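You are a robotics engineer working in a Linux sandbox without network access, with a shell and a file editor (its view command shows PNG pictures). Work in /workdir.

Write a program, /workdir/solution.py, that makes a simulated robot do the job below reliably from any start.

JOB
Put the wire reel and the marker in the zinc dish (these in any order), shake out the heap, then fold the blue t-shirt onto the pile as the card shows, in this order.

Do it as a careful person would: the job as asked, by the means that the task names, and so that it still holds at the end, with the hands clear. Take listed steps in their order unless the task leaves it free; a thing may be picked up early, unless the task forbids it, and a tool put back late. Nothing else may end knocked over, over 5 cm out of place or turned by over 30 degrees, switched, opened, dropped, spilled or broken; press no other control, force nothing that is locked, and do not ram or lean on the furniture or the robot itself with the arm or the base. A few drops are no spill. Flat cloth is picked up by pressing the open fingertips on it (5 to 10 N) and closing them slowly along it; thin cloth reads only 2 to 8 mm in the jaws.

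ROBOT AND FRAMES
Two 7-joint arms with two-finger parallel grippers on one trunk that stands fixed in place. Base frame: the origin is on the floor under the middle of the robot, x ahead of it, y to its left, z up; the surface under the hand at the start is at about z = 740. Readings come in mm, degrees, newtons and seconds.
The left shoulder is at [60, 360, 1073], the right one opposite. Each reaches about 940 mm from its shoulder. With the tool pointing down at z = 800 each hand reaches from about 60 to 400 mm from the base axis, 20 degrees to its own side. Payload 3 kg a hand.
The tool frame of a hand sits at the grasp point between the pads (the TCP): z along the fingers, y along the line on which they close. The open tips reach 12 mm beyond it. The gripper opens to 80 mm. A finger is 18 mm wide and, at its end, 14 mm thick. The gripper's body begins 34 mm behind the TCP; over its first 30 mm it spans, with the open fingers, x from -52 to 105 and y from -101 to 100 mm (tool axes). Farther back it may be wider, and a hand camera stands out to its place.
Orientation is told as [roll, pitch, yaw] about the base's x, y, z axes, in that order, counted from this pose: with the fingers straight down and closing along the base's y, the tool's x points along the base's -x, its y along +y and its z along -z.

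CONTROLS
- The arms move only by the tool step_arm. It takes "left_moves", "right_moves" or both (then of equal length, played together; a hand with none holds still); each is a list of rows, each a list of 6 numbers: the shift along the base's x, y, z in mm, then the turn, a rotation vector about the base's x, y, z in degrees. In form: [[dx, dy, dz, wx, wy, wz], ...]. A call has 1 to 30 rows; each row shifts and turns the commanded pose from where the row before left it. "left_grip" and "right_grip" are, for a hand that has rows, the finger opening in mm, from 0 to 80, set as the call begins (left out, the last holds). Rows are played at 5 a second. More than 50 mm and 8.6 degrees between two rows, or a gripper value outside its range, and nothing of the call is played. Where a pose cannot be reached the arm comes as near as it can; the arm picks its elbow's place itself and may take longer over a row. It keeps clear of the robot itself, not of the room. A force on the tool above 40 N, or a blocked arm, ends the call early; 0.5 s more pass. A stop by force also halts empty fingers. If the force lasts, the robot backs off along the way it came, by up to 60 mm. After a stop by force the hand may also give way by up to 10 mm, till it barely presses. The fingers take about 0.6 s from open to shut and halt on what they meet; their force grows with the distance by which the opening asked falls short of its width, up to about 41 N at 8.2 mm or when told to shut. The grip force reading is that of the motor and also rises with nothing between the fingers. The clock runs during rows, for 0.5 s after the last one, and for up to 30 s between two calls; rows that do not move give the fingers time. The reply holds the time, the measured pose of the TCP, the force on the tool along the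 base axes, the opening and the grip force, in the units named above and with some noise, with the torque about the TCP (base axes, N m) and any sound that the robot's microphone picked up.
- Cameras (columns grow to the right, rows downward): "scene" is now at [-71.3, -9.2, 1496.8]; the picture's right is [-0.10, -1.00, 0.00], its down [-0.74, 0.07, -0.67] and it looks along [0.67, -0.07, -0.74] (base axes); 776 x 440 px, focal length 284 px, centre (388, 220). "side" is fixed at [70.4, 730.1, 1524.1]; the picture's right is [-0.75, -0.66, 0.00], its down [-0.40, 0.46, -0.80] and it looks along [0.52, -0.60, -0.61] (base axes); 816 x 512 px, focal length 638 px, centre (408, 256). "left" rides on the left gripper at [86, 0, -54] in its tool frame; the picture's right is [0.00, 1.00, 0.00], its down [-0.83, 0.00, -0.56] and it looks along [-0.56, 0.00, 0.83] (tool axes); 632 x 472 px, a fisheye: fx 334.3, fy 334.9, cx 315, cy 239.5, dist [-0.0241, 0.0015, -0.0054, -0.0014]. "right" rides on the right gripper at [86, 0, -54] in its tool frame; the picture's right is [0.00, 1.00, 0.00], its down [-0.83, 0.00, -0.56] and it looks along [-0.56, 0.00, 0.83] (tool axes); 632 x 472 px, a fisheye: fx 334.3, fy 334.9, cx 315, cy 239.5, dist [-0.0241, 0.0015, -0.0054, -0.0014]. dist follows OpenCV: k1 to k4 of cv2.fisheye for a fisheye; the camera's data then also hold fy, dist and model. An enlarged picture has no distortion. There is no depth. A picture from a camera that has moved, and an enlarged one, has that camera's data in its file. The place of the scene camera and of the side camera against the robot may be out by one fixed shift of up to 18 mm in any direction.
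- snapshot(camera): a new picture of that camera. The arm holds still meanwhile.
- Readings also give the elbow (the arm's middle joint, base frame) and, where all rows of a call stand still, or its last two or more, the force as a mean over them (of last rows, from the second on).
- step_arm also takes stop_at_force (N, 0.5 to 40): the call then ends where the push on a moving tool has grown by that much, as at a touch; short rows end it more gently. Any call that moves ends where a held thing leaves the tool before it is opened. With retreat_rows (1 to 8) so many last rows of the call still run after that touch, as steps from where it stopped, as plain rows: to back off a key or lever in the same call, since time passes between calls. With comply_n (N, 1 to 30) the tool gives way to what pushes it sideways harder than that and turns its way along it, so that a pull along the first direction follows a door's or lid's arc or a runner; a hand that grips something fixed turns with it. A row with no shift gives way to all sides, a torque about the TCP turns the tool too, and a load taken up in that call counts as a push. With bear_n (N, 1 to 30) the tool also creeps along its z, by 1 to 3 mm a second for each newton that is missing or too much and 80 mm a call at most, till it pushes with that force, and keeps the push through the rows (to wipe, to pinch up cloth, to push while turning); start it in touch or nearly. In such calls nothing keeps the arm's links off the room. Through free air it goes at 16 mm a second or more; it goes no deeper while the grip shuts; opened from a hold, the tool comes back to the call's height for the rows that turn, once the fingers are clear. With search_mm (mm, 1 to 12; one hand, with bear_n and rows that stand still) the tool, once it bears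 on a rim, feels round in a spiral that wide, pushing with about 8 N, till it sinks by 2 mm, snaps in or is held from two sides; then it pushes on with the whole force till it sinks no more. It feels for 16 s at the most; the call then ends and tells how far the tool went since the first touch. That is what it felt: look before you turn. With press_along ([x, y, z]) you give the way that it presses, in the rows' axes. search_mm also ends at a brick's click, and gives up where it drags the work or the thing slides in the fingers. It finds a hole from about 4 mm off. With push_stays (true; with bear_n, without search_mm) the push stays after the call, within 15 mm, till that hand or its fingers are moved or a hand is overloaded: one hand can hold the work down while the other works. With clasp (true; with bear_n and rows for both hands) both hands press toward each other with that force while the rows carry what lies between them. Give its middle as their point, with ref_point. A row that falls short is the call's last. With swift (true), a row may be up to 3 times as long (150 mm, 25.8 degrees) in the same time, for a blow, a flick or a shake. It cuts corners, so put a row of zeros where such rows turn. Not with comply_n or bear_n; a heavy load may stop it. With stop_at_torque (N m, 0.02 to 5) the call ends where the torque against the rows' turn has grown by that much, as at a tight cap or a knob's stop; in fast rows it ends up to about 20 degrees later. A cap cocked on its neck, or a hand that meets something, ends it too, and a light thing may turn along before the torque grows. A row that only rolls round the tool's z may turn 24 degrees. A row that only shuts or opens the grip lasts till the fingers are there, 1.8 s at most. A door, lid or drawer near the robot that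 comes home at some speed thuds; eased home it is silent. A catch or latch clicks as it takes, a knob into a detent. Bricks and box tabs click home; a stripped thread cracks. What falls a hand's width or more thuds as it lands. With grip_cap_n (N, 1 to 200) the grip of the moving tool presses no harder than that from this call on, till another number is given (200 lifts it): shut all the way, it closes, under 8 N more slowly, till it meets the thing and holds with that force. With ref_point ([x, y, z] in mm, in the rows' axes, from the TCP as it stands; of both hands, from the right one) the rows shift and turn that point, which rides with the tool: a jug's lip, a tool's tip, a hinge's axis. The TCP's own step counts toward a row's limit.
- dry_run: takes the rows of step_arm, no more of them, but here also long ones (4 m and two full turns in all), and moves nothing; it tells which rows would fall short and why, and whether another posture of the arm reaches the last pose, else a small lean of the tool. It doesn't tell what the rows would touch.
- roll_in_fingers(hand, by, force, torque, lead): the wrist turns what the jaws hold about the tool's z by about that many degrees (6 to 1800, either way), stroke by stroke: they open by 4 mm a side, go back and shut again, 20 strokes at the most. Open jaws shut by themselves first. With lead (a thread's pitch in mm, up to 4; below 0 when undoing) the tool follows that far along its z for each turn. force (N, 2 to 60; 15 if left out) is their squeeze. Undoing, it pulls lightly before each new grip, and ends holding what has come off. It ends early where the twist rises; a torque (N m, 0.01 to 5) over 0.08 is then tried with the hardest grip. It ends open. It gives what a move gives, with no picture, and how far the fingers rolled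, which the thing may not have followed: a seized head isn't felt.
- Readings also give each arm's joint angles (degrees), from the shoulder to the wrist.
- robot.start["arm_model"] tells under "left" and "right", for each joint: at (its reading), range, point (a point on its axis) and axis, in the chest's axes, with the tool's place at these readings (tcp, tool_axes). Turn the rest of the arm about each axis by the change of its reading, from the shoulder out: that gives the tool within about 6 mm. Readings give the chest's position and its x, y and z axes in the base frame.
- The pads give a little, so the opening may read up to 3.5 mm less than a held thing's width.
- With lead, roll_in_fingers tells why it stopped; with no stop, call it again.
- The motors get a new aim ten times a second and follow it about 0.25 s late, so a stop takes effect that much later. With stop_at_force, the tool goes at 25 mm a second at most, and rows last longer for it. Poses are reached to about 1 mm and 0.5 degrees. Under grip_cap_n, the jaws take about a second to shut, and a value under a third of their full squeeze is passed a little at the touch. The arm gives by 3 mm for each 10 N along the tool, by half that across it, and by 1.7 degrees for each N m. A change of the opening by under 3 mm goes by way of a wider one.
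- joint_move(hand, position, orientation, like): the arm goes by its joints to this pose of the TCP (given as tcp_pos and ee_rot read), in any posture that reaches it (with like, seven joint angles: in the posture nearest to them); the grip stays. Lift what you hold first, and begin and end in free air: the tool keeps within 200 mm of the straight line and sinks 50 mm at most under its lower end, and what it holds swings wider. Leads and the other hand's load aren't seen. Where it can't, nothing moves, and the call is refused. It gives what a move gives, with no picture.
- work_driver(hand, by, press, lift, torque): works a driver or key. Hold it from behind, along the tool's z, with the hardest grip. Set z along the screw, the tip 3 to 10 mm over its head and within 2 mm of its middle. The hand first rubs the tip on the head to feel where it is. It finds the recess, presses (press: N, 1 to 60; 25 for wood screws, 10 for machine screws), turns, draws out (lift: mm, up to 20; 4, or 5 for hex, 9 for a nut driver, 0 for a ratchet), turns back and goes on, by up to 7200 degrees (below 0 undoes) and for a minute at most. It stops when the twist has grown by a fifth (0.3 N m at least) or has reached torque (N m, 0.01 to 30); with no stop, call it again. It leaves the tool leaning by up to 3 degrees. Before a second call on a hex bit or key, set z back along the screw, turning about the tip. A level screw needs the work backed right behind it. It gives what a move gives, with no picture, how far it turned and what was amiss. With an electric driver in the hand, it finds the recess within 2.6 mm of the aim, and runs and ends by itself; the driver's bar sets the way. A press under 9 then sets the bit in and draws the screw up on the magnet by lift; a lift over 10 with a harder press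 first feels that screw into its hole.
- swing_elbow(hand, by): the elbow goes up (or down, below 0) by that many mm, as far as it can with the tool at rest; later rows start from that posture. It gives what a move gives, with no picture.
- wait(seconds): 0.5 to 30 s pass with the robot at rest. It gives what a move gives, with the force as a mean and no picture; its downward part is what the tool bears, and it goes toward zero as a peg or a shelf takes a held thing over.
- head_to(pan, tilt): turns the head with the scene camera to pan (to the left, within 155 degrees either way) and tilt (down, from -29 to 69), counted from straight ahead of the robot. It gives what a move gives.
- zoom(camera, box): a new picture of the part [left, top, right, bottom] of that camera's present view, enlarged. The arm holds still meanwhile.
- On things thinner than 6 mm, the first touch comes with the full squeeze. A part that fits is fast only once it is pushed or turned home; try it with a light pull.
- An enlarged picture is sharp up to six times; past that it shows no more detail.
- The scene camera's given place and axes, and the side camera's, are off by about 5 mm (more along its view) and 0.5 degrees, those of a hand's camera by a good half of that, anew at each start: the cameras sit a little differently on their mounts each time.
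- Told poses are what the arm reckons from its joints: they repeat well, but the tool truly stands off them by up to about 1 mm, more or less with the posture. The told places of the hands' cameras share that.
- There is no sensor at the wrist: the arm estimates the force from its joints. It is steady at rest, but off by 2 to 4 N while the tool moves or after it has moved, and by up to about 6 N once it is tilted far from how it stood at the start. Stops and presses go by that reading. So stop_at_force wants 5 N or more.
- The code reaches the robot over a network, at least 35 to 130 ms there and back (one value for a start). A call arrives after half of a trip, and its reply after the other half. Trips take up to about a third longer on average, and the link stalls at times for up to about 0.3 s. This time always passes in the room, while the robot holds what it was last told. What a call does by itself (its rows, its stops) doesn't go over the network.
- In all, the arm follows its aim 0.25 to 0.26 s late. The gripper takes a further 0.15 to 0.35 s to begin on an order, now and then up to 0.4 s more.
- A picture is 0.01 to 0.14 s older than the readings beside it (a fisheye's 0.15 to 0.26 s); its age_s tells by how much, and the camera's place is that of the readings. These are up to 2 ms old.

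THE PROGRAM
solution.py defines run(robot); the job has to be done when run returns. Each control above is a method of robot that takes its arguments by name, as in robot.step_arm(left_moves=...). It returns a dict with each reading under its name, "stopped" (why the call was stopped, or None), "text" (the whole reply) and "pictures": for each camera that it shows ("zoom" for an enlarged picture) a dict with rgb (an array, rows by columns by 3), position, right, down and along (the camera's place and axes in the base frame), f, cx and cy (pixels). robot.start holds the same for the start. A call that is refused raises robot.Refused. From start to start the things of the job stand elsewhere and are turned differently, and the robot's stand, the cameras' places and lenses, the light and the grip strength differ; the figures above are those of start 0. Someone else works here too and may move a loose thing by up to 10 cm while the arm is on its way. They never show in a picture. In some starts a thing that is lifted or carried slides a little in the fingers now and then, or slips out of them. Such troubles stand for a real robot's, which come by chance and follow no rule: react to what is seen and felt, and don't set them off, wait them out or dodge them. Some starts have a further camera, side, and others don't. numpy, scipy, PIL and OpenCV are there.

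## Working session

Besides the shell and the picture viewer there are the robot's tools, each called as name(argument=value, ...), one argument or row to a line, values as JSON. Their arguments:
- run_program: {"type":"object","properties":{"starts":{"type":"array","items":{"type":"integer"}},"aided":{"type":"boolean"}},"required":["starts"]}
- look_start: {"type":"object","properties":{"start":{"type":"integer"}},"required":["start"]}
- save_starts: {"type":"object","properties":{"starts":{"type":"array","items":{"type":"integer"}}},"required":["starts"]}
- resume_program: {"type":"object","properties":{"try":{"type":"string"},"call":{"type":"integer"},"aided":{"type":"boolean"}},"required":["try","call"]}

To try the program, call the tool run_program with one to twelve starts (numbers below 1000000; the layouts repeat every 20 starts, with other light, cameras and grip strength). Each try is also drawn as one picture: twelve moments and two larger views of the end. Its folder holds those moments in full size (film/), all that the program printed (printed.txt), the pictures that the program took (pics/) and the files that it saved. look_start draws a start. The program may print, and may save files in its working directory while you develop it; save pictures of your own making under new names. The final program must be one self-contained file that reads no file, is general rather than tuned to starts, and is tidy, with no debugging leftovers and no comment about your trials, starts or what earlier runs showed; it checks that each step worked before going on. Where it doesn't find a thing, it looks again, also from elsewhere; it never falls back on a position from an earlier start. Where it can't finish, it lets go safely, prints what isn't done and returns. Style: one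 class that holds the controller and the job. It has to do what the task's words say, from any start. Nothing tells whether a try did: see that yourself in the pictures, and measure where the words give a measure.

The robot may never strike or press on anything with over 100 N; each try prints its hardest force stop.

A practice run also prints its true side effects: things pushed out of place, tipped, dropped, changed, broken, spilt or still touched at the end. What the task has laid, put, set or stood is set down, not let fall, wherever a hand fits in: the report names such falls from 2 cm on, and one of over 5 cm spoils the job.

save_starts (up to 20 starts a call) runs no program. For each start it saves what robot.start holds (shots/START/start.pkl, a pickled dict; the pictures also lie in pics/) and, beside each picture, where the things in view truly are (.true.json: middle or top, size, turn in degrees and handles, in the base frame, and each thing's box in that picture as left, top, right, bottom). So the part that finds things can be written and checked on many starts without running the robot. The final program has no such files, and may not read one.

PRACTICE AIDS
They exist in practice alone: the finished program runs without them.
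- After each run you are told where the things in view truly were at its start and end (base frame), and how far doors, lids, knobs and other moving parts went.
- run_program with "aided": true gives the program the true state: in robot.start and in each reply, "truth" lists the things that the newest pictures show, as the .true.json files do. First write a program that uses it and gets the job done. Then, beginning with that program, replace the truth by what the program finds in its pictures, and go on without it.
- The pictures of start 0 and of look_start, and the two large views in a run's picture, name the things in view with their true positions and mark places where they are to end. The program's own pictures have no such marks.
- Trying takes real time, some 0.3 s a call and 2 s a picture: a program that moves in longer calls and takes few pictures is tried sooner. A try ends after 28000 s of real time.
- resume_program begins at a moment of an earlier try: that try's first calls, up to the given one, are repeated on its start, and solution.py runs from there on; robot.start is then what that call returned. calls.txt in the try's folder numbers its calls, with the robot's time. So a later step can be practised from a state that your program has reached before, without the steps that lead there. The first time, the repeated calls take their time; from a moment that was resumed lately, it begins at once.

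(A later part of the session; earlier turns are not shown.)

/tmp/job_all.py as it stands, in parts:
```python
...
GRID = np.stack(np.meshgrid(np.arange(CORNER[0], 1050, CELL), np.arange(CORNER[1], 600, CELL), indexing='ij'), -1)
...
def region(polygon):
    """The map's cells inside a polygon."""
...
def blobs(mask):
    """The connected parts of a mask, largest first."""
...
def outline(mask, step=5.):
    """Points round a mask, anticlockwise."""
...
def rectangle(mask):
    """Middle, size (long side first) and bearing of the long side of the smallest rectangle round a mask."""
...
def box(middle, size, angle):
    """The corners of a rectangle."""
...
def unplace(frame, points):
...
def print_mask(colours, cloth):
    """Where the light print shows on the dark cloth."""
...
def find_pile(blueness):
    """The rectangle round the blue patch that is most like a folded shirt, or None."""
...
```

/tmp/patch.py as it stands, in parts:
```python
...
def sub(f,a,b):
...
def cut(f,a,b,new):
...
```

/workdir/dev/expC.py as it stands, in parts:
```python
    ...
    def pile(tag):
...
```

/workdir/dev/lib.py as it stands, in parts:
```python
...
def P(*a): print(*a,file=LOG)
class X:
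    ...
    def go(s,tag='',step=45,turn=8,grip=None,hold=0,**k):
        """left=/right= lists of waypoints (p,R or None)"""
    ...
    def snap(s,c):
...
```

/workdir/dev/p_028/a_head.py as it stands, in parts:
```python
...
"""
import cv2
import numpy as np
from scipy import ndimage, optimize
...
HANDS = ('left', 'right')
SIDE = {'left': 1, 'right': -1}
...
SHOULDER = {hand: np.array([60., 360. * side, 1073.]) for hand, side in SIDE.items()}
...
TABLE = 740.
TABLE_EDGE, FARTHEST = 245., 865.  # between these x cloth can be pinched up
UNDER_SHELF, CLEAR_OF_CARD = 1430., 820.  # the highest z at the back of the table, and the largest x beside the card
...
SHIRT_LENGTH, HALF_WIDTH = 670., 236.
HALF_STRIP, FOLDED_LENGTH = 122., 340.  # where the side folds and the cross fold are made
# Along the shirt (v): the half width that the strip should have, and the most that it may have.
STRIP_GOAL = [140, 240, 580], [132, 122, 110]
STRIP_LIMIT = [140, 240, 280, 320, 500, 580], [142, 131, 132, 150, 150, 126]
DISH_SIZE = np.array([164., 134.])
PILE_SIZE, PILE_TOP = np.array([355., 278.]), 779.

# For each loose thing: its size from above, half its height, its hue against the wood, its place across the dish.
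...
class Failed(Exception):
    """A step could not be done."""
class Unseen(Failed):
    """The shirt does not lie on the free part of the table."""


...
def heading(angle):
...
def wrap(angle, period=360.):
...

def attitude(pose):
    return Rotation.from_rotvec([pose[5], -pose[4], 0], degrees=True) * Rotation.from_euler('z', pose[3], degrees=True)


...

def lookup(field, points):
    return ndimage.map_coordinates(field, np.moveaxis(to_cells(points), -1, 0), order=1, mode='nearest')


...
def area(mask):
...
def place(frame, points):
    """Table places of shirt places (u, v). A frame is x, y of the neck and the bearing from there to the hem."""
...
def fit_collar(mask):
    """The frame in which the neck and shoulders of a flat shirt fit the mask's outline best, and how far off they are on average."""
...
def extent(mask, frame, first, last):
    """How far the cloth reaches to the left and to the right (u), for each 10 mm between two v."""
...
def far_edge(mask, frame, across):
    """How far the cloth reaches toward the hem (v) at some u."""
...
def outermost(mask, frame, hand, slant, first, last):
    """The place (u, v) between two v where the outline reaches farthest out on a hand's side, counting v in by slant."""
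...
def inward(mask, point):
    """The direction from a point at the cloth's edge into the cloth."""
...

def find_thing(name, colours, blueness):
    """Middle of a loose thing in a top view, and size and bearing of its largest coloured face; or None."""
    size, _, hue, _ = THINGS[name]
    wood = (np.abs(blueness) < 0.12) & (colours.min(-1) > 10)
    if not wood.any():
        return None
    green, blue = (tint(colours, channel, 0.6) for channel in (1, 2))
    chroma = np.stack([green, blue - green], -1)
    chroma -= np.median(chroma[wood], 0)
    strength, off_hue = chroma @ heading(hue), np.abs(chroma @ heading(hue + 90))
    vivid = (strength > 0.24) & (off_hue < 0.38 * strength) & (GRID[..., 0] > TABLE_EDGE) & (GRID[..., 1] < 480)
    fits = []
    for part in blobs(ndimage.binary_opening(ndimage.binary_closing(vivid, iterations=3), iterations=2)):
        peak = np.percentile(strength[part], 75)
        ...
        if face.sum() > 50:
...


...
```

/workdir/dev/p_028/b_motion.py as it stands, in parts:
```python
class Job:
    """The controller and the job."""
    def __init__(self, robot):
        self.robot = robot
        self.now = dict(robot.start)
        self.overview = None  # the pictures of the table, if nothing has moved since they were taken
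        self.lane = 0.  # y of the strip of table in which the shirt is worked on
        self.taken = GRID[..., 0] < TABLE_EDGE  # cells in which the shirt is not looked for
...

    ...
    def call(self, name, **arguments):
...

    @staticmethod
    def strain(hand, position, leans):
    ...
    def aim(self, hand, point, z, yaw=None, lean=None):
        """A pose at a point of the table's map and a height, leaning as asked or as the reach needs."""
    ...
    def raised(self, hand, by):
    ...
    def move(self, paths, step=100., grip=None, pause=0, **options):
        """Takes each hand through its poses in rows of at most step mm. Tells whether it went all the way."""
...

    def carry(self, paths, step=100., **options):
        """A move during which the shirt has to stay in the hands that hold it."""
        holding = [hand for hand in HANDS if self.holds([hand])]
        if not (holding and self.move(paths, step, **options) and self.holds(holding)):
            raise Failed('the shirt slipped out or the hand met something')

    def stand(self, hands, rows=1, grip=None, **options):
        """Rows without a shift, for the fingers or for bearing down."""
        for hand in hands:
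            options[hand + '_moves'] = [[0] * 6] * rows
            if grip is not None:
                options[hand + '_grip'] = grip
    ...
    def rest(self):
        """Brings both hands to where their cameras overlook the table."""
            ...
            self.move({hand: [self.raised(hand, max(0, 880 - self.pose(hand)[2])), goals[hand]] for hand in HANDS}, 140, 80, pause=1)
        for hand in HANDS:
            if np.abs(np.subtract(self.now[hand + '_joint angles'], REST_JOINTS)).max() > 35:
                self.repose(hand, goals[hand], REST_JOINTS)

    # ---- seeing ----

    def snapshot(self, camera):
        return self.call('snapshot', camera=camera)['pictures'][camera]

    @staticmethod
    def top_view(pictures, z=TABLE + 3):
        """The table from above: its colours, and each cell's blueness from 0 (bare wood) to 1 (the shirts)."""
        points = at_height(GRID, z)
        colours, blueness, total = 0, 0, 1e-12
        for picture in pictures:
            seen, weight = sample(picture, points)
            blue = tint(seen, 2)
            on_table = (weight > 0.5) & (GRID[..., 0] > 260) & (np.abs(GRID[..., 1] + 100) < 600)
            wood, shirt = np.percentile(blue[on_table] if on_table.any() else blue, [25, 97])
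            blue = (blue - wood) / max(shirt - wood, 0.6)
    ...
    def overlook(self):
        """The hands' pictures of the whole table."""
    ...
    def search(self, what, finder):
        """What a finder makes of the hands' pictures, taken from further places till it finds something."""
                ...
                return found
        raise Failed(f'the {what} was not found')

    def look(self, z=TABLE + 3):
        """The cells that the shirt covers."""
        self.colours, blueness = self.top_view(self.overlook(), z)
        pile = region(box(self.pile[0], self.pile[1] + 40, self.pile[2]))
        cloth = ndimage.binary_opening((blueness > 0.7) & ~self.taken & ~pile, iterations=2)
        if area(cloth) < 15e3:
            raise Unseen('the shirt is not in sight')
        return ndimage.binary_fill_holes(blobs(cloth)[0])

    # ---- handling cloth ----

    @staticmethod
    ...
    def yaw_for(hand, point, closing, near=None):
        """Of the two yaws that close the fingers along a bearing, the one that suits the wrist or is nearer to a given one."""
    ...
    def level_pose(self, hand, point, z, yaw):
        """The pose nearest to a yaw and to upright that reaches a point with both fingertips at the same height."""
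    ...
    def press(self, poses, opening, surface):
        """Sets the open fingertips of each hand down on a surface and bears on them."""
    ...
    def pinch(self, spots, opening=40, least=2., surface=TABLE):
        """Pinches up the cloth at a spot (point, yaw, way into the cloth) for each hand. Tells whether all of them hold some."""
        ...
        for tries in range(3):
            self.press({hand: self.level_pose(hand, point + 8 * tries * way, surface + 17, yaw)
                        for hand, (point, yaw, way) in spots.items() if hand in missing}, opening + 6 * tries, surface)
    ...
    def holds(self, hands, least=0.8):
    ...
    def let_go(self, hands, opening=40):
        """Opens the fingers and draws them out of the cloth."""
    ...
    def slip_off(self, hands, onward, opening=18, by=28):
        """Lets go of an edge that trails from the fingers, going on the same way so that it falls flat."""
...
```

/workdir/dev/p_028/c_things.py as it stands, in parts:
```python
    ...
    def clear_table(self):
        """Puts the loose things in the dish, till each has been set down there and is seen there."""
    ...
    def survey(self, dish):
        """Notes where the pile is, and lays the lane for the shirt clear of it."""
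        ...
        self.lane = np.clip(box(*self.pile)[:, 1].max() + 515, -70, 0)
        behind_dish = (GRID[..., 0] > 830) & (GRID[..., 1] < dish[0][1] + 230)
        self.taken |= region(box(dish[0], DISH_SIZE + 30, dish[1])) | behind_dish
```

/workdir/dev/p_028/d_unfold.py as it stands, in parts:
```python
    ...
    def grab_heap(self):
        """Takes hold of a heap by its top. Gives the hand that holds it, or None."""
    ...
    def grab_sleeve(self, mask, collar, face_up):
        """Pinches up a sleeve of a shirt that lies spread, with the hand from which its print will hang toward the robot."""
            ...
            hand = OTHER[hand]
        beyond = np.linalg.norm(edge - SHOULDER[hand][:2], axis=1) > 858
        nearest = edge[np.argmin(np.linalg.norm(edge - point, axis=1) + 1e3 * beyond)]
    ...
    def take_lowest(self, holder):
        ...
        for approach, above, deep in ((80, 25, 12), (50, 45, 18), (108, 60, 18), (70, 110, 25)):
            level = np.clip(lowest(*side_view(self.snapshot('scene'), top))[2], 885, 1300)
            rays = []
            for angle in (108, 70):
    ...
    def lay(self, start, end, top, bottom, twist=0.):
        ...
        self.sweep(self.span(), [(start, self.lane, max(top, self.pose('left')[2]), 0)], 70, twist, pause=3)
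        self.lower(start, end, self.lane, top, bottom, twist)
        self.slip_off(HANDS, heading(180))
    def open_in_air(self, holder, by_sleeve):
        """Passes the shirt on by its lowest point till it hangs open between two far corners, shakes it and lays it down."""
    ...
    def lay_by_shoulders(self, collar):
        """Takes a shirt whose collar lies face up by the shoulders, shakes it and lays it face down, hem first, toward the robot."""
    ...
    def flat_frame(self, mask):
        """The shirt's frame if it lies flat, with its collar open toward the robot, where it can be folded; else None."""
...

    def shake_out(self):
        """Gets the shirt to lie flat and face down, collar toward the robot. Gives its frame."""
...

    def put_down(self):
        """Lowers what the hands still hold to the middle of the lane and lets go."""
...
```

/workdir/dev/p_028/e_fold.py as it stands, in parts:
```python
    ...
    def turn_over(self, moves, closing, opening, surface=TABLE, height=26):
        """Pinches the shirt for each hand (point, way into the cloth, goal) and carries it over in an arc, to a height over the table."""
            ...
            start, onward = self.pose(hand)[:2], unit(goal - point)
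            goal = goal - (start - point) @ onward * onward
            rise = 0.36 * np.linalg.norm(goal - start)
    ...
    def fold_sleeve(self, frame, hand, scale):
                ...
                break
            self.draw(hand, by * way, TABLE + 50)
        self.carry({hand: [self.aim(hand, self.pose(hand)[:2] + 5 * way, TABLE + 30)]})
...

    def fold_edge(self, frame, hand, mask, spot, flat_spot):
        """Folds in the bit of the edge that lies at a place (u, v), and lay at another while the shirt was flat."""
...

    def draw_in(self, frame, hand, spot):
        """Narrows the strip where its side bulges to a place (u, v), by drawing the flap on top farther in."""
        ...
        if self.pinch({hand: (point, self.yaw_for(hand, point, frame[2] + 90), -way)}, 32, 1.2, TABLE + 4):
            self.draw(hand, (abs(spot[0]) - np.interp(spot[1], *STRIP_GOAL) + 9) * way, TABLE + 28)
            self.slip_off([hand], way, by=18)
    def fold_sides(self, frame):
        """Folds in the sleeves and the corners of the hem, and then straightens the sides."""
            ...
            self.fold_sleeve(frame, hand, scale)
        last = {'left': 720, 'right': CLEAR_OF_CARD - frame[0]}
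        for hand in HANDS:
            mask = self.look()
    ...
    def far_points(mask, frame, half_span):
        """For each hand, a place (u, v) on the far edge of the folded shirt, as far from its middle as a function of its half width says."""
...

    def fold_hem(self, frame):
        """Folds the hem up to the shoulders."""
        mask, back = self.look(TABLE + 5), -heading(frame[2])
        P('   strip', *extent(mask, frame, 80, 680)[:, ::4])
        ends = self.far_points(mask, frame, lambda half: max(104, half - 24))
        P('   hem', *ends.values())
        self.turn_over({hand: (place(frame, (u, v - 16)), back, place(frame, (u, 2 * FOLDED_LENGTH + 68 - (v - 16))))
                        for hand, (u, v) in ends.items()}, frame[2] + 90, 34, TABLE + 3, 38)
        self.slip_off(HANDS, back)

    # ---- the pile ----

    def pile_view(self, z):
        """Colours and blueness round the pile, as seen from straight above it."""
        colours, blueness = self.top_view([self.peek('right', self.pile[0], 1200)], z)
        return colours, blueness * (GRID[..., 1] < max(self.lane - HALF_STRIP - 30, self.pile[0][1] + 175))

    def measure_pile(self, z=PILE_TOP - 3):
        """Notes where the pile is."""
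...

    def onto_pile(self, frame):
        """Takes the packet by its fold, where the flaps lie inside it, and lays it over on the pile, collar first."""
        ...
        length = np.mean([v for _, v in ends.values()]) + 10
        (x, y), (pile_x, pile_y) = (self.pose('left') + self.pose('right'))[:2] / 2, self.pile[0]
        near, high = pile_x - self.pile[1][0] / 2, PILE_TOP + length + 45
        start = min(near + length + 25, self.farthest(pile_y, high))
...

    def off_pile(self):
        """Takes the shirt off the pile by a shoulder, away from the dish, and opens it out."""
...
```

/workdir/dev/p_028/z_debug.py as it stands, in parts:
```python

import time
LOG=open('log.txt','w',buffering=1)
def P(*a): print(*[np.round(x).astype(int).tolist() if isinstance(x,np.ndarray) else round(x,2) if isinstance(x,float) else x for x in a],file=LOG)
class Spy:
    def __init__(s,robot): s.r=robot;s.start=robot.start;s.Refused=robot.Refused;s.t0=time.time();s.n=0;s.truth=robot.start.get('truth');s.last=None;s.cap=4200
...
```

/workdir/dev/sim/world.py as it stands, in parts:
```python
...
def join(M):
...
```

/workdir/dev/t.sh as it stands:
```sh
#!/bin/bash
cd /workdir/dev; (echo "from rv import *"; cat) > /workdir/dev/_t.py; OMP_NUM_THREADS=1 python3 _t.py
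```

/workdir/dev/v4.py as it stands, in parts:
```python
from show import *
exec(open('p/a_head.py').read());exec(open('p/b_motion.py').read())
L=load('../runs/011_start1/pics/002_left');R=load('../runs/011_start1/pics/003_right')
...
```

View /workdir/dev/out/a.png

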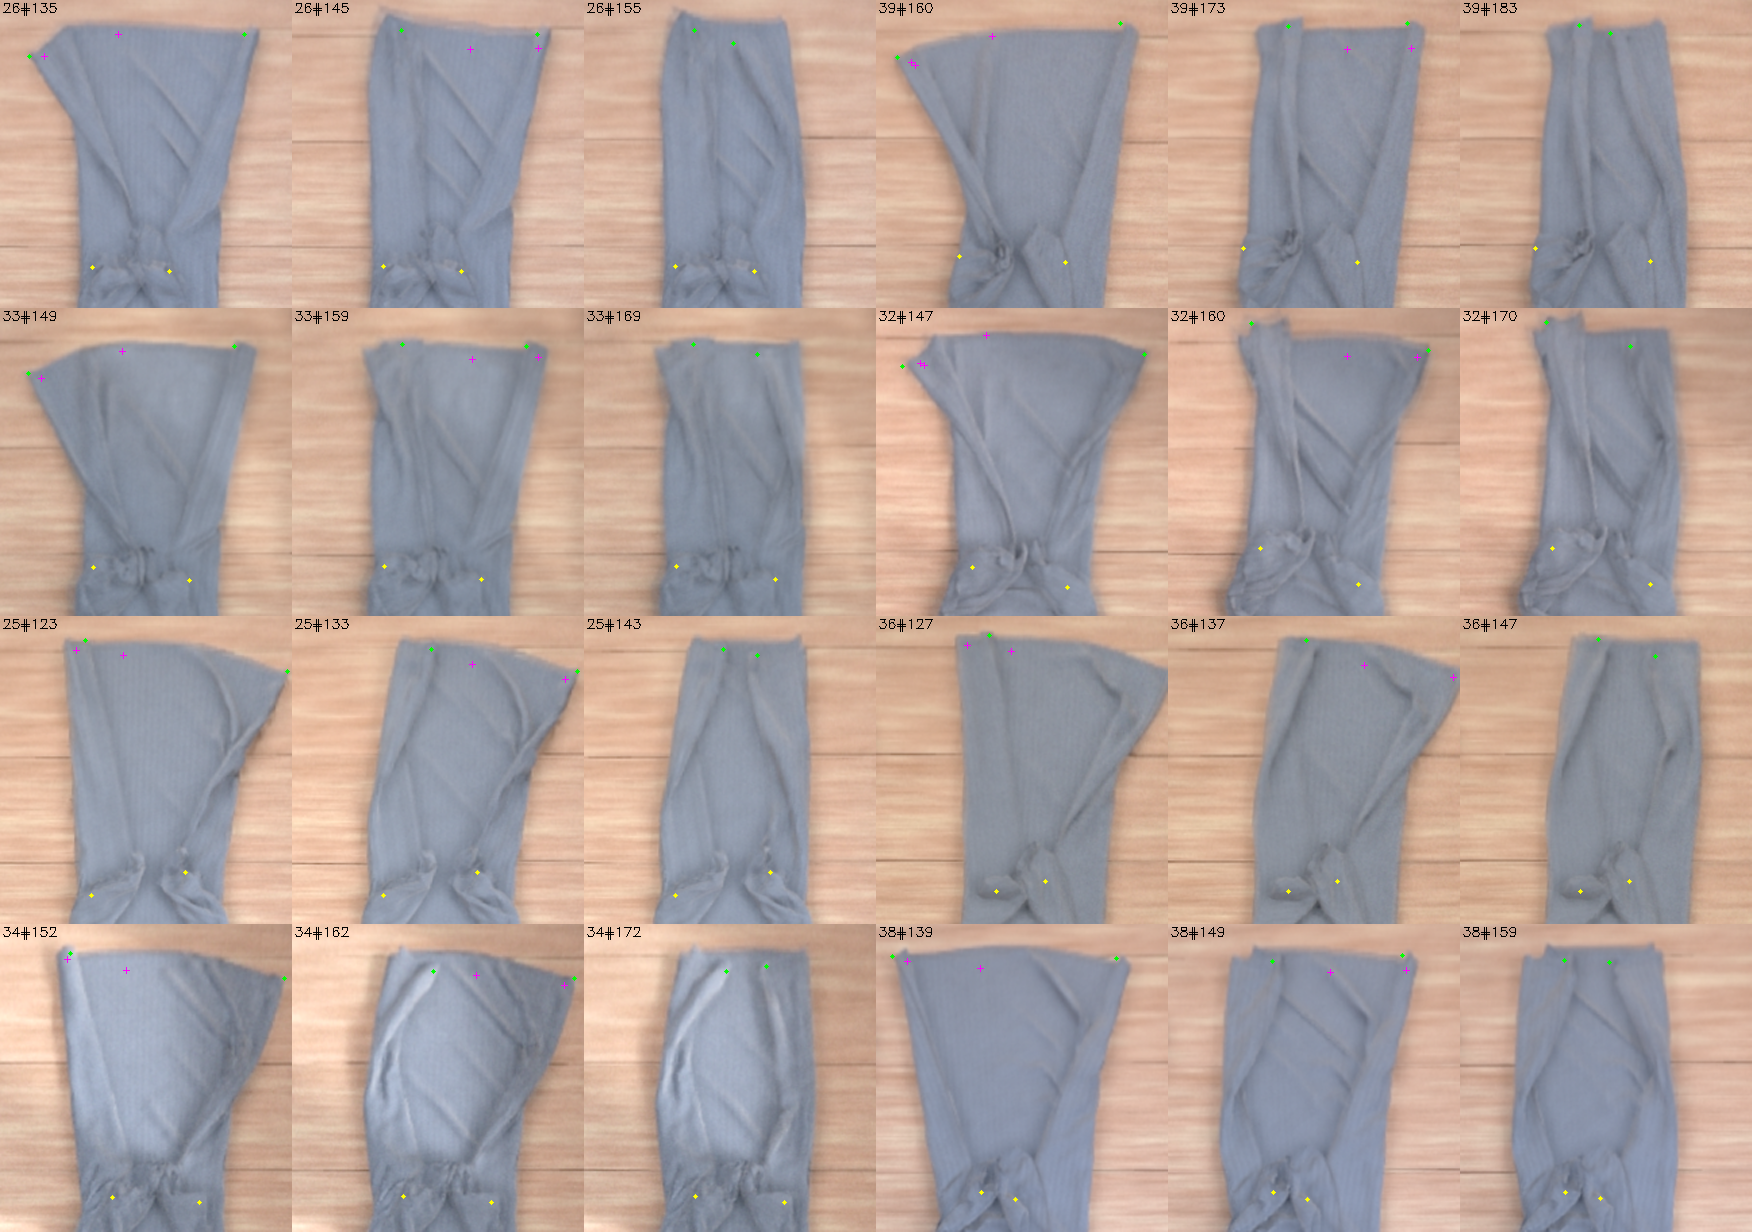

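```bash
cd /workdir/dev; ./t.sh <<'E'
for n,sts in ((28,(26,39,25,30,36,29,33,32,34,38)),(27,(0,7,2,15,5,3,17,8,1))):
  for st in sts:
    R=Run(n,st)
    ip=[i for i,l in enumerate(R.L) if l.startswith('   packet')][-1]
    kp=int(re.match(r'#(\d+)',[l for l in R.L[:ip] if l.startswith('#')][-1])[1])
    k0=[k for k,v in R.snap.items() if v[0].startswith('peek<pile_view') and k<kp][-1]
    k1=[k for k,v in R.snap.items() if v[0].startswith('peek<pile_view') and k>kp][0]
    c,b=R.top(k0,776);pile=find_pile(b*(GRID[...,1]<-170));F=np.r_[pile[0],pile[2]]
    m0=ndimage.binary_fill_holes(blobs(ndimage.binary_opening((b>.7)&region(box(pile[0],pile[1]+60,pile[2])),iterations=2))[0])
    p0=unplace(F,GRID[print_mask(c,m0)])
    c,b=R.top(k1,788)
    m=ndimage.binary_fill_holes(blobs(ndimage.binary_opening((b>.7)&region(box(pile[0],pile[1]+200,pile[2])),iterations=2))[0])
    s=unplace(F,outline(m,2.5));half=pile[1][::-1]/2
    p=unplace(F,GRID[print_mask(c,m)])
    print(n,st,np.round(pile[1]),'over L,far',np.round(s.max(0)-half),'R,near',np.round(-s.min(0)-half),'size',np.round(rectangle(m)[1]),'print',len(p),np.round(np.median(p,0)),'pile print',len(p0),np.round(np.median(p0,0)))
E
cat /workdir/runs/028_start26/calls.txt | head -12; ls /workdir/runs/028_start26; grep -h -B1 -A1 "let_go\|thing wire" /workdir/runs/028_start38/log.txt | cut -c1-150 | head -30
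```

```text
28 26 [347. 277.] over L,far [-2.  4.] R,near [ 8. 10.] size [361. 282.] print 800 [ -0. -23.] pile print 782 [  0. -43.]
28 39 [341. 271.] over L,far [-4.  8.] R,near [13. 17.] size [366. 281.] print 803 [ -5. -30.] pile print 781 [  1. -41.]
28 25 [340. 270.] over L,far [ 3. 12.] R,near [21. 22.] size [364. 291.] print 789 [ -1. -25.] pile print 768 [  2. -41.]
28 30 [346. 273.] over L,far [ 9. 21.] R,near [17. 10.] size [373. 294.] print 755 [16. -9.] pile print 791 [  2. -42.]
28 36 [339. 269.] over L,far [3. 2.] R,near [28. 17.] size [352. 293.] print 807 [  5. -34.] pile print 767 [  1. -40.]
28 29 [339. 269.] over L,far [-1. -2.] R,near [37. 15.] size [350. 300.] print 771 [  7. -39.] pile print 752 [  2. -40.]
28 33 [340. 271.] over L,far [ 4. 15.] R,near [32.  7.] size [361. 307.] print 798 [ 16. -19.] pile print 721 [  0. -42.]
28 32 [341. 271.] over L,far [33. 29.] R,near [48. -1.] size [367. 350.] print 816 [31. -9.] pile print 757 [  2. -42.]
28 34 [337. 268.] over L,far [25. 26.] R,near [25.  9.] size [371. 318.] print 781 [3. 1.] pile print 734 [  1. -41.]
28 38 [342. 270.] over L,far [17.  4.] R,near [40. 19.] size [365. 327.] print 750 [-10. -16.] pile print 781 [  3. -41.]
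27 0 [339. 270.] over L,far [18. 17.] R,near [19. 12.] size [369. 307.] print 774 [-9. -8.] pile print 787 [  1. -41.]
27 7 [340. 271.] over L,far [19. 17.] R,near [20. 16.] size [373. 310.] print 770 [ 2. -0.] pile print 757 [  2. -40.]
27 2 [337. 268.] over L,far [11. 13.] R,near [23. 19.] size [362. 300.] print 763 [  4. -20.] pile print 713 [  1. -40.]
27 15 [337. 268.] over L,far [5. 6.] R,near [22. 19.] size [362. 292.] print 769 [-13.  -4.] pile print 775 [  1. -40.]
27 5 [341. 273.] over L,far [-1. 39.] R,near [-3. 12.] size [391. 267.] print 810 [18. 15.] pile print 746 [  0. -41.]
27 3 [346. 275.] over L,far [14. 25.] R,near [20. 20.] size [390. 309.] print 735 [-20.  -3.] pile print 781 [  2. -41.]
27 17 [338. 271.] over L,far [32. 16.] R,near [27. 24.] size [373. 332.] print 680 [ -7. -13.] pile print 767 [  1. -40.]
27 8 [337. 268.] over L,far [36. 27.] R,near [16.  7.] size [364. 320.] print 753 [-3. 19.] pile print 751 [  0. -40.]
27 1 [335. 265.] over L,far [27. -7.] R,near [42. 32.] size [358. 334.] print 781 [ -5. -33.] pile print 710 [ -0. -40.]
1 1.9 s step_arm
2 1.9 s snapshot
3 2.0 s snapshot
4 4.4 s step_arm
5 4.4 s snapshot
6 6.9 s step_arm
7 7.0 s snapshot
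8 7.0 s snapshot
9 9.3 s step_arm
10 11.2 s step_arm
11 11.2 s snapshot
12 12.6 s step_arm
calls.txt
film
film.png
log.txt
pics
printed.txt
solution.py
#8 t0.0|19 overlook<search snapshot right
   thing wire reel [382, 64, 754] 73.07 [752, -630] 90
#9 t9.6|20 pick<clear_table 4  r:382,64,1000 F-1,0,0 w80.0 r[0,0,0] q[16,3,37,127,-2,51,54]
--
     ! stopped in row 9 (right hand): the force on the tool changed by as much as was asked; the commanded pose now lies on the row's line, as far alo
#18 t24.2|41 let_go<put_in_dish 1  r:750,-461,756 F-2,-2,4 w59.7 r[-2,-8,0] q[-14,50,6,95,-12,28,0]
#19 t25.7|42 let_go<put_in_dish 1  r:750,-460,844 F-2,0,0 w60.1 r[0,0,0] q[-16,42,9,91,-8,47,-4]
#20 t28.1|44 rest<overlook 8  l:330,210,1400 F2,0,0 w80.0 r[0,0,0] q[16,-33,7,100,4,113,24] r:330,-210,1400 F-1,0,1 w80.0 r[0,0,0] q[-8,-36,19,100,12,
--
#22 t0.0|49 overlook<search snapshot right
   thing wire reel [775, -488, 754] 80.43 [752, -630] 90
#23 t30.4|52 pick<clear_table 5  r:776,-488,1002 F-1,0,2 w80.0 r[0,0,0] q[-15,37,7,76,-5,68,-8]
--
     ! stopped in row 8 (right hand): the force on the tool changed by as much as was asked; the commanded pose now lies on the row's line, as far alo
#32 t45.5|78 let_go<put_in_dish 1  r:781,-631,766 F-2,0,2 w41.0 r[-3,-7,0] q[-24,60,4,72,-6,40,-17]
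#33 t46.3|80 let_go<put_in_dish 1  r:781,-631,855 F0,-1,2 w41.0 r[0,-2,0] q[-24,54,5,68,-5,56,-18]
#34 t48.9|82 rest<overlook 8  l:330,210,1400 F1,0,2 w80.0 r[0,0,0] q[16,-33,7,100,4,113,24] r:330,-210,1401 F-2,0,1 w80.0 r[0,0,0] q[-11,-37,20,100,13
--
#36 t0.0|86 overlook<search snapshot right
   thing wire reel [801, -640, 754] -10.67 [752, -630] 90
   thing marker [464, -404, 749] 72.9 [752, -630] 90
--
     ! stopped in row 8 (right hand): the force on the tool changed by as much as was asked; the commanded pose now lies on the row's line, as far alo
#46 t65.0|117 let_go<put_in_dish 1  r:726,-630,762 F-1,-1,0 w30.4 r[8,-3,-90] q[-3,55,-21,89,30,34,51]
#47 t65.8|118 let_go<put_in_dish 1  r:725,-630,850 F-2,1,-1 w30.4 r[0,0,-90] q[-2,48,-26,84,24,53,55]
#48 t68.0|122 rest<overlook 8  l:329,211,1400 F1,0,0 w80.0 r[0,0,0] q[16,-33,7,100,4,113,24] r:330,-210,1402 F-2,2,1 w80.0 r[0,0,0] q[34,-33,-3,100,-2
--
#50 t0.0|125 overlook<search snapshot right
   thing wire reel [799, -637, 754] -15.17 [752, -630] 90
   thing marker [724, -644, 749] -90.0 [752, -630] 90
```

```bash
cd /workdir/dev; head -5 /tmp/patch.py > /tmp/lib.py; cat /tmp/lib.py - > /tmp/patch2.py <<'E'
sub('a_head.py','import cv2\n','import time\n\nimport cv2\n')
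sub('a_head.py',"TABLE_EDGE, FARTHEST = 245., 865.","TABLE_REACH = 858.  # how far from its shoulder a hand reaches on the table\nTABLE_EDGE, FARTHEST = 245., 865.")
sub('a_head.py','122., 340.','122., 336.')
sub('a_head.py','STRIP_LIMIT = [140, 240, 280, 320, 500, 580], [142, 131, 132, 150, 150, 126]','STRIP_LIMIT = [170, 240, 320, 400, 560, 600], [150, 138, 138, 146, 146, 152]')
sub('a_head.py',"PILE_SIZE, PILE_TOP = np.array([355., 278.]), 779.\n","""PILE_SIZE, PILE_TOP = np.array([350., 278.]), 779.
EDGE_TOLERANCE, STICK_OUT = 25., 15.  # from the card
ATTEMPTS, PATIENCE, LAST_ROUND = 5, 19000., 23000.  # after so many seconds no new attempt, and no new round of shaking, is begun
""")
sub('a_head.py','"""The shirt does not lie on the free part of the table."""','"""A thing was looked for and not found."""')
sub('a_head.py','def attitude(pose):','''def in_reach(hand, point, radius=TABLE_REACH):
    """A point of the table, brought nearer along x as far as a hand needs that."""
    x, y = SHOULDER[hand][:2]
    return np.array([min(point[0], x + np.sqrt(max(radius ** 2 - (point[1] - y) ** 2, 300 ** 2))), point[1]])


def attitude(pose):''')
sub('a_head.py','def find_thing(','''def fault_on_pile(colours, blueness, pile):
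    """What a top view shows to be wrong with the shirt on the pile, or None."""
    middle, size, angle = pile
    parts = blobs(ndimage.binary_opening((blueness > 0.7) & region(box(middle, size + 160, angle)), iterations=2))
    if not parts:
        return 'the shirt is not seen on the pile'
    mask, frame = ndimage.binary_fill_holes(parts[0]), np.r_[middle, angle]
    printed, sides = unplace(frame, GRID[print_mask(colours, mask)]), np.abs(extent(mask, frame, -140, 150))
    P('   on pile', np.abs(unplace(frame, outline(mask))).max(0) - size[::-1] / 2, rectangle(mask)[1] - size, sides.max(1) - np.percentile(sides, 60, axis=1), len(printed))
    if len(printed) < 500 or abs(np.median(printed[:, 0])) > EDGE_TOLERANCE:
        return 'the print does not show in the middle'
    if (np.abs(unplace(frame, outline(mask))) - size[::-1] / 2).max() > EDGE_TOLERANCE:
        return 'the shirt hangs over an edge of the pile'
    if (rectangle(mask)[1] - size).max() > EDGE_TOLERANCE + 3:
        return 'the shirt is folded too large'
    if (sides.max(1) - np.percentile(sides, 60, axis=1)).max() > STICK_OUT:
        return 'a corner of the shirt sticks out'
    return None


def find_thing(''')
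sub('b_motion.py',"        self.overview = None  # the pictures","        self.began = time.monotonic()\n        self.overview = None  # the pictures")
cut('b_motion.py','    def carry','    def stand','''    def carry(self, paths, step=100., **options):
        """A move during which the shirt has to stay in the hands that hold it."""
        holding = [hand for hand in HANDS if self.holds([hand])]
        if holding:
            self.move(paths, step, **options)
        if not (holding and self.holds(holding)):
            raise Failed('the shirt slipped out of the fingers')
        if any(np.linalg.norm((self.pose(hand) - path[-1])[:3]) > 35 for hand, path in paths.items()):
            raise Failed('a hand did not get through with the shirt')

''')
sub('b_motion.py',"        raise Failed(f'the {what} was not found')","        raise Unseen(f'the {what} was not found')")
cut('b_motion.py','    def look','    # ---- handling cloth','''    def look(self, z=TABLE + 3):
        """The cells that the shirt covers, off the pile."""
        def shirt_in(pictures):
            self.colours, blueness = self.top_view(pictures, z)
            cloth = ndimage.binary_opening((blueness > 0.7) & ~self.taken & ~pile, iterations=2)
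            return ndimage.binary_fill_holes(blobs(cloth)[0]) if area(cloth) > 15e3 else None

        pile = region(box(self.pile[0], self.pile[1] + 40, self.pile[2]))
        return self.search('shirt', shirt_in)

''')
sub('b_motion.py',"        self.lane = 0.  #","        self.colours = None  # the top view in which the shirt was last looked for\n        self.lane = 0.  #")
sub('b_motion.py',"self.level_pose(hand, point + 8 * tries * way, surface + 17, yaw)","self.level_pose(hand, in_reach(hand, point + 8 * tries * way), surface + 17, yaw)")
sub('c_things.py',"""        behind_dish = (GRID[..., 0] > 830) & (GRID[..., 1] < dish[0][1] + 230)
        self.taken |= region(box(dish[0], DISH_SIZE + 30, dish[1])) | behind_dish""","""        behind_dish = (GRID[..., 0] > 830) & (GRID[..., 1] < dish[0][1] + 230)
        self.taken |= region(box(dish[0], DISH_SIZE + 30, dish[1])) | behind_dish | (GRID[..., 1] < self.pile[0][1])""")
sub('d_unfold.py',"axis=1) > 858","axis=1) > TABLE_REACH")
cut('d_unfold.py','    def shake_out','    def put_down','''    def open_further(self):
        """One round of shaking out, chosen by how the shirt lies. Gives its frame instead if it lies flat already."""
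        try:
            mask = self.look()
        except Unseen:
            return self.off_pile()
        shown = print_mask(self.colours, mask).sum()
        P('   fits', round(area(mask)), shown)
        frame = self.flat_frame(mask) if area(mask) > 240e3 and shown < 50 else None
        if frame is not None:
            return frame
        collar, miss = fit_collar(mask)
        P('   collar', collar, miss)
        if miss > 3.8 or area(mask) < 110e3:
            collar = None
        if collar is not None and shown > 50 and abs(wrap(collar[2] - 180)) < 75:
            return self.lay_by_shoulders(collar)
        holder = self.grab_heap() if area(mask) < 55e3 else None
        return self.open_in_air(holder or self.grab_sleeve(mask, collar, shown > 250), area(mask) > 110e3)

    def shake_out(self):
        """Gets the shirt to lie flat and face down, collar toward the robot. Gives its frame."""
        self.call('head_to', pan=0, tilt=25)
        for _ in range(20):
            try:
                frame = self.open_further()
                if frame is not None:
                    return frame
            except Unseen:
                raise
            except Failed as trouble:
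                self.recover(trouble)
            if time.monotonic() - self.began > LAST_ROUND:
                break
        raise Failed('the shirt does not lie flat')

''')
cut('d_unfold.py','    def put_down',None,'''    def recover(self, trouble):
        """Tells what went wrong, lowers what the hands still hold to the middle of the lane, and lets go."""
        print(f'At {self.now["time_s"]:.0f} s: {trouble}.')
        P('FAILED', trouble)
        hands = [hand for hand in HANDS if self.holds([hand])]
        if hands:
            way = [(720, 1300)] * int(max(self.pose(hand)[2] for hand in hands) > 1000) + [(450, 850)]
            self.move({hand: [self.aim(hand, (x, self.lane + 40 + 120 * SIDE[hand]), z) for x, z in way] for hand in hands})
            self.let_go(hands, 80)
''')
sub('e_fold.py',"goal = goal - (start - point) @ onward * onward","goal = in_reach(hand, goal - (start - point) @ onward * onward, TABLE_REACH - 12)")
cut('e_fold.py','    def fold_edge','    def draw_in','''    def fold_edge(self, frame, hand, mask, spot, goal):
        """Folds the bit of the edge that lies at a place (u, v) over to another."""
        way = inward(mask, place(frame, spot))
        point = place(frame, spot) + 15 * way
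        P('   corner', hand, spot, np.array(goal))
        self.turn_over({hand: (point, way, place(frame, goal + (unplace(frame, point) - spot) * [-1, 1]))}, 90, 34)
        self.slip_off([hand], heading(frame[2] - 90 * SIDE[hand]))

    def fold_corner(self, frame, hand, flat):
        """Folds in a corner of the hem. It swings about the armpit, so that the edge between them stays taut."""
        mask, last = self.look(), {'left': 720, 'right': CLEAR_OF_CARD - frame[0]}[hand]
        corner, (flat_u, flat_v) = (outermost(cloth, frame, hand, 0.5, 450, last) for cloth in (mask, flat))
        if abs(corner[0]) > HALF_STRIP + 6:
            swung = min(flat_v + 20, corner[1] + (abs(corner[0]) - 40) ** 2 / 760)
            self.fold_edge(frame, hand, mask, corner, (SIDE[hand] * (2 * np.interp(flat_v, *STRIP_GOAL) + 52) - flat_u, swung))

''')
cut('e_fold.py',"        last = {'left': 720, 'right': CLEAR_OF_CARD - frame[0]}\n","    @staticmethod",'''        for hand in HANDS:
            self.fold_corner(frame, hand, flat)
        along = np.arange(100, 640, 10.)
        for _ in range(3):
            mask = self.look(TABLE + 6)
            P('   strip', *extent(mask, frame, 80, 680)[:, ::4])
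            reach = ndimage.uniform_filter1d(np.abs(extent(mask, frame, 100, 640)), 3, axis=1)
            excess = reach - np.interp(along, *STRIP_LIMIT)
            if excess.max() < 0:
                break
            side, row = np.unravel_index(excess.argmax(), excess.shape)
            hand, u, v = HANDS[side], reach[side, row], np.clip(along[row], 120, 610)
            spot, goal = np.array([SIDE[hand] * u, v]), np.interp(v, *STRIP_GOAL)
            if u > goal + 55:
                self.fold_edge(frame, hand, mask, spot, (SIDE[hand] * (2 * goal + 52 - u), v))
            else:
                self.draw_in(frame, hand, spot, u - goal + 9)

''')
sub('e_fold.py',"def draw_in(self, frame, hand, spot):","def draw_in(self, frame, hand, spot, by):")
sub('e_fold.py',"(abs(spot[0]) - np.interp(spot[1], *STRIP_GOAL) + 9) * way","by * way")
cut('e_fold.py','    def fold_hem','    # ---- the pile','''    def fold_hem(self, frame):
        """Folds the hem up onto the middle of the shoulders, and checks the packet's size."""
        mask, back = self.look(TABLE + 5), -heading(frame[2])
        P('   strip', *extent(mask, frame, 80, 680)[:, ::4])
        ends = self.far_points(mask, frame, lambda half: max(107, half - 24))
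        aside = np.median(extent(mask, frame, 160, 300).mean(0)) - np.mean([u for u, _ in ends.values()])
        P('   hem', *ends.values(), aside)
        self.turn_over({hand: (place(frame, (u, v - 16)), back, place(frame, (u + aside, 2 * FOLDED_LENGTH + 68 - (v - 16))))
                        for hand, (u, v) in ends.items()}, frame[2] + 90, 34, TABLE + 3, 38)
        self.slip_off(HANDS, back)
        mask = self.look(TABLE + 10)
        length, width = far_edge(mask, frame, [-60, 60]).mean(), np.median(np.ptp(extent(mask, frame, 200, 290), axis=0))
        P('   folded', length, width)
        if abs(length - FOLDED_LENGTH) > 35 or abs(width - self.pile[1][1]) > 35:
            raise Failed('the fold came out at a wrong size')

''')
cut('e_fold.py','    def measure_pile','    def onto_pile','''    def measure_pile(self):
        """Notes where the bare pile is, and gives its middle."""
        z = PILE_TOP - 3
        self.pile = find_pile(self.pile_view(z)[1]) or \\
            self.search('pile', lambda pictures: find_pile(self.top_view(pictures, z)[1] * (GRID[..., 1] < self.lane - 160)))
        P('   pile', *self.pile)
        return self.pile[0]

    def shove(self, y, **options):
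        """Moves the right hand across to y against the pile, going on at the same height where the pile's rocking stops it."""
        level = self.pose('right')
        for _ in range(10):
            if self.move({'right': [np.r_[level[0], stage, level[2:]] for stage in (self.pose('right')[1], y)]}, 10, **options):
                return
            if options:
                self.stand(['right'], 4, **options)
                level = self.pose('right')

    def pull_pile(self, y):
        """Slides the pile toward the middle of the table under the fingertips, till both hands reach it."""
        for _ in range(6):
            middle = self.measure_pile()
            if middle[1] > y - 22:
                return
            pose = self.aim('right', middle + [10, 0], PILE_TOP + 24, 0, (-20, 0))
            self.move({'right': [pose + [0, 0, 120, 0, 0, 0], pose]}, 100, 70)
            self.stand(['right'], 8, bear_n=18, press_along=[0, 0, -1])
            self.shove(y + 8, bear_n=18, press_along=[0, 0, -1])
            self.pile = self.pose('right')[:2] - [10, 10], *self.pile[1:]
            self.move({'right': [self.raised('right', 120)]})
        raise Failed('the pile could not be pulled into reach')

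    def push_pile(self, y):
        """Pushes the pile back to its place by its side."""
        for _ in range(4):
            middle, size, angle = self.pile
            if middle[1] < y + 22:
                return
            pose = self.aim('right', middle + [10, size[1] / 2 + 60], TABLE + 15, 90, (0, -30))
            self.move({'right': [self.raised('right', max(0, 930 - self.pose('right')[2])), pose + [0, 0, 190, 0, 0, 0], pose + [0, 0, 30, 0, 0, 0]]}, 100, 78)
            self.move({'right': [pose]}, 15)
            self.shove(y + size[1] / 2 + 27)
            self.pile = np.array([middle[0], min(middle[1], self.pose('right')[1] - size[1] / 2 - 24)]), size, angle
            self.move({'right': [self.pose('right') + [0, 30, up, 0, 0, 0] for up in (0, 150)]})
            seen = find_pile(self.pile_view(PILE_TOP + 9)[1]) or self.pile
            P('   pushed', self.pile[0], *seen)
            self.pile = seen[0], size, seen[2]
        raise Failed('the pile is not back in its place')

''')
sub('e_fold.py',"[:2] / 2, self.pile[0]\n","[:2] / 2, self.pile[0] + [0, 4]\n")
sub('e_fold.py',"        self.snapshot('scene')\n        self.lower","        self.lower")
cut('e_fold.py','    def off_pile',None,'''    def pat_corners(self):
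        """Presses down the ends of the cross fold, which the fingers leave standing up."""
        middle, size, _ = self.pile
        self.press({hand: self.level_pose(hand, middle + [55 - size[0] / 2, 112 * side], PILE_TOP + 43, -90 * side)
                    for hand, side in SIDE.items()}, 56, PILE_TOP + 43)
        self.move({hand: [self.raised(hand, 70)] for hand in HANDS}, 45)
        self.rest()

    def check_pile(self):
        fault = fault_on_pile(*self.pile_view(PILE_TOP + 9), self.pile)
        if fault:
            raise Failed(fault)

    def off_pile(self):
        """Takes the shirt off the pile by a shoulder, away from the dish, and opens it out."""
        point = self.pile[0] + [110, -60]
        if not self.pinch({'right': (point, self.yaw_for('right', point, 90), heading(150))}, 50, 2., PILE_TOP + 18):
            raise Unseen('the shirt is neither on the table nor on the pile')
        self.carry({'right': [self.aim('right', point - [60, -20], 960), self.aim('right', (450, point[1] + 160), 1300)]})
        self.open_in_air('right', False)

    # ---- the job ----

    def fold_shirt(self):
        """Shakes out the shirt and folds it onto the pile, anew till it is seen to lie there neatly."""
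        home = self.measure_pile()[1]
        for _ in range(ATTEMPTS):
            frame = self.shake_out()
            P('FLAT', frame)
            try:
                self.fold_sides(frame)
                self.fold_hem(frame)
                self.pull_pile(np.clip(frame[1] - 335, -400, -335))
                self.onto_pile(frame)
                self.pat_corners()
                self.check_pile()
                self.push_pile(home)
                return self.check_pile()
            except Failed as trouble:
                self.recover(trouble)
                self.push_pile(home)
            if time.monotonic() - self.began > PATIENCE:
                break
        raise Failed('the shirt does not lie neatly on the pile')

    def do(self):
        to_do = ['putting the wire reel and the marker in the dish', 'shaking out the shirt and folding it neatly onto the pile']
        try:
            self.survey(self.clear_table())
            to_do.pop(0)
            self.fold_shirt()
            print('Done.')
        except (Failed, self.robot.Refused) as trouble:
            self.recover(trouble)
            print(f'Not done: {"; ".join(to_do)}.')
        self.rest()


def run(robot):
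    Job(robot).do()
''')
E
python3 /tmp/patch2.py; cat > expL.py <<'E'

def run(robot):
    r=Spy(robot);j=Job(r);r.cap=6100
    try: j.do();j.overlook();P('DONE')
    except TimeoutError: P('TIMEOUT')
E
cat expL.py | ./mk.sh; cd sim; (OMP_NUM_THREADS=1 FLAT="(520,0,180,1)" timeout 500 python3 run1.py 18 > /tmp/sim18.txt 2>&1 &) ; cd ..; ./t.sh <<'E'
import builtins
fault_on_pile.__globals__['P']=lambda *a:print(*[np.round(x) if isinstance(x,np.ndarray) else x for x in a],end=' ')
for n,sts in ((28,(26,39,25,30,36,29,33,32,34,38)),(27,(0,7,2,15))):
  for st in sts:
    R=Run(n,st)
    ip=[i for i,l in enumerate(R.L) if l.startswith('   packet')][-1]
    kp=int(re.match(r'#(\d+)',[l for l in R.L[:ip] if l.startswith('#')][-1])[1])
    k0=[k for k,v in R.snap.items() if v[0].startswith('peek<pile_view') and k<kp][-1]
    k1=[k for k,v in R.snap.items() if v[0].startswith('peek<pile_view') and k>kp]
    c,b=R.top(k0,776);pile=find_pile(b*(GRID[...,1]<-170))
    print(n,st,end=' ');print(fault_on_pile(*R.top(k1[0],788),pile))
    c,b=R.top(k1[1],788);seen=find_pile(b*(GRID[...,1]<-170))
    if seen:
        p2=(seen[0],pile[1],seen[2]);print('     ',end='');print(fault_on_pile(c,b,p2))
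        k=[k for k,v in R.snap.items() if v[0].startswith('overlook') and v[1]=='right' and k>k1[1]]
        if k:
            c,b=R.top(k[0],743);taken=(GRID[...,0]<245)|(GRID[...,1]<seen[0][1])|((GRID[...,0]>680)&(GRID[...,1]<seen[0][1]+270))
            print('      stray area',area(ndimage.binary_opening((b>.7)&~taken&~region(box(p2[0],p2[1]+40,p2[2])),iterations=2)))
E
```

```text
28 26    on pile [ 8. 10.] [14.  6.] [4. 2.] 800 None
        on pile [3. 7.] [13.  6.] [2. 2.] 798 None
      stray area 0.0
28 39    on pile [13. 17.] [25.  9.] [2. 4.] 803 None
        on pile [ 5. 11.] [22. 11.] [4. 4.] 793 None
      stray area 0.0
28 25    on pile [21. 22.] [24. 21.] [8. 6.] 789 None
        on pile [ 9. 13.] [26. 18.] [2. 5.] 766 None
      stray area 243.75
28 30    on pile [17. 21.] [28. 21.] [4. 6.] 755 None
        on pile [ 7. 15.] [29. 15.] [0. 4.] 721 the shirt is folded too large
      stray area 362.5
28 36    on pile [28. 17.] [13. 23.] [ 6. 10.] 807 the shirt hangs over an edge of the pile
        on pile [12.  6.] [13. 23.] [6. 2.] 790 None
      stray area 81.25
28 29    on pile [37. 15.] [11. 32.] [ 2. 17.] 771 the shirt hangs over an edge of the pile
        on pile [17.  5.] [10. 33.] [ 8. 12.] 754 the shirt is folded too large
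      stray area 0.0
28 33    on pile [32. 15.] [22. 36.] [ 2. 20.] 798 the shirt hangs over an edge of the pile
        on pile [14. 11.] [22. 29.] [ 2. 12.] 808 the shirt is folded too large
      stray area 0.0
28 32    on pile [48. 29.] [26. 78.] [ 8. 34.] 816 the print does not show in the middle
        on pile [28. 15.] [29. 57.] [ 2. 26.] 792 the print does not show in the middle
      stray area 331.25
28 34    on pile [25. 26.] [34. 49.] [10. 10.] 781 the shirt hangs over an edge of the pile
        on pile [22. 17.] [32. 44.] [12.  8.] 769 the shirt is folded too large
      stray area 618.75
28 38    on pile [40. 19.] [23. 57.] [ 4. 24.] 750 the shirt hangs over an edge of the pile
27 0    on pile [19. 17.] [29. 37.] [8. 4.] 774 the shirt is folded too large
        on pile [18. 14.] [28. 36.] [8. 2.] 796 the shirt is folded too large
      stray area 1537.5
27 7    on pile [20. 17.] [33. 39.] [4. 8.] 770 the shirt is folded too large
        on pile [18. 15.] [30. 36.] [2. 6.] 754 the shirt is folded too large
      stray area 1425.0
27 2    on pile [23. 19.] [25. 33.] [ 2. 10.] 763 the shirt is folded too large
        on pile [15. 13.] [26. 30.] [6. 4.] 772 the shirt is folded too large
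      stray area 593.75
27 15    on pile [22. 19.] [25. 25.] [ 2. 10.] 769 None
        on pile [14. 12.] [25. 27.] [ 2. 10.] 741 None
      stray area 318.75
```

```bash
for i in $(seq 1 28); do if grep -q "^   grab\|   lowest" <(awk '/on pile/{f=1} f' /tmp/r18/log.txt) || grep -q . /tmp/sim18.txt; then break; fi; sleep 10; done; sleep 15; cat /tmp/sim18.txt; grep -v "^#\|^     shirt\|edges" /tmp/r18/log.txt | cut -c1-200 | tail -50
```

```text
   flat [182, -1, 1] [474, 476, 478] 0.0 -0.66 -0.16 5.27
   collar [256, -141, 12] 10.086459
   grab left [361, 272]
   lowest 924.0 [564, -13, 972] 11.64
   sag 30.5 634.5 637.43
   diagonal 644.51 209160
   fits 202869 265
   collar [562, 282, 225] 2.9489226
   fits 285469 0
   flat [166, -4, 0] [476, 478, 478] 0.0 -0.6 -0.36 2.33
   collar [243, -107, 11] 10.455201
   grab left [298, 272]
   elbow left [-29.0, 243.0, 1364.0]
   lowest 885.0 [603, -39, 901] 2.2
   sag 74.0 704.6 719.98
   sag 71.0 720.0 733.87
   diagonal 714.57 127278
   lowest 962.92 [665, -75, 932] 1.41
   sag 35.0 680.4 683.99
   diagonal 690.44 190539
   fits 195794 660
   collar [485, -227, 135] 6.0878572
   grab left [610, -85]
   lowest 960.36 [594, -86, 990] 8.26
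   sag 5.0 620.7 620.78
   diagonal 630.69 198954
   fits 195762 0
   collar [668, 72, 180] 4.6878276
   grab left [665, -17]
   lowest 980.8 [611, -111, 1005] 0.34
   sag 41.0 610.3 615.78
   diagonal 620.26 183303
   fits 187169 666
   collar [614, 216, 217] 6.799831
   grab right [705, -15]
   lowest 885.0 [601, 42, 873] 3.88
   sag 20.0 733.5 734.59
   diagonal 743.48 167013
   fits 196419 637
   collar [571, 122, 214] 5.4304852
   grab left [635, -131]
   lowest 887.5 [556, 37, 977] 0.21
   sag 44.0 630.9 637.01
   diagonal 640.97 105471
   lowest 948.12 [588, -8, 1010] 5.78
   sag 23.0 594.8 596.58
   diagonal 604.71 80136
   lowest 1058.55 [597, -60, 1088] 0.14
   lowest 1098.2 [611, 8, 1136] 3.65
   lowest 1200.36 [629, 8, 1230] 3.48
```

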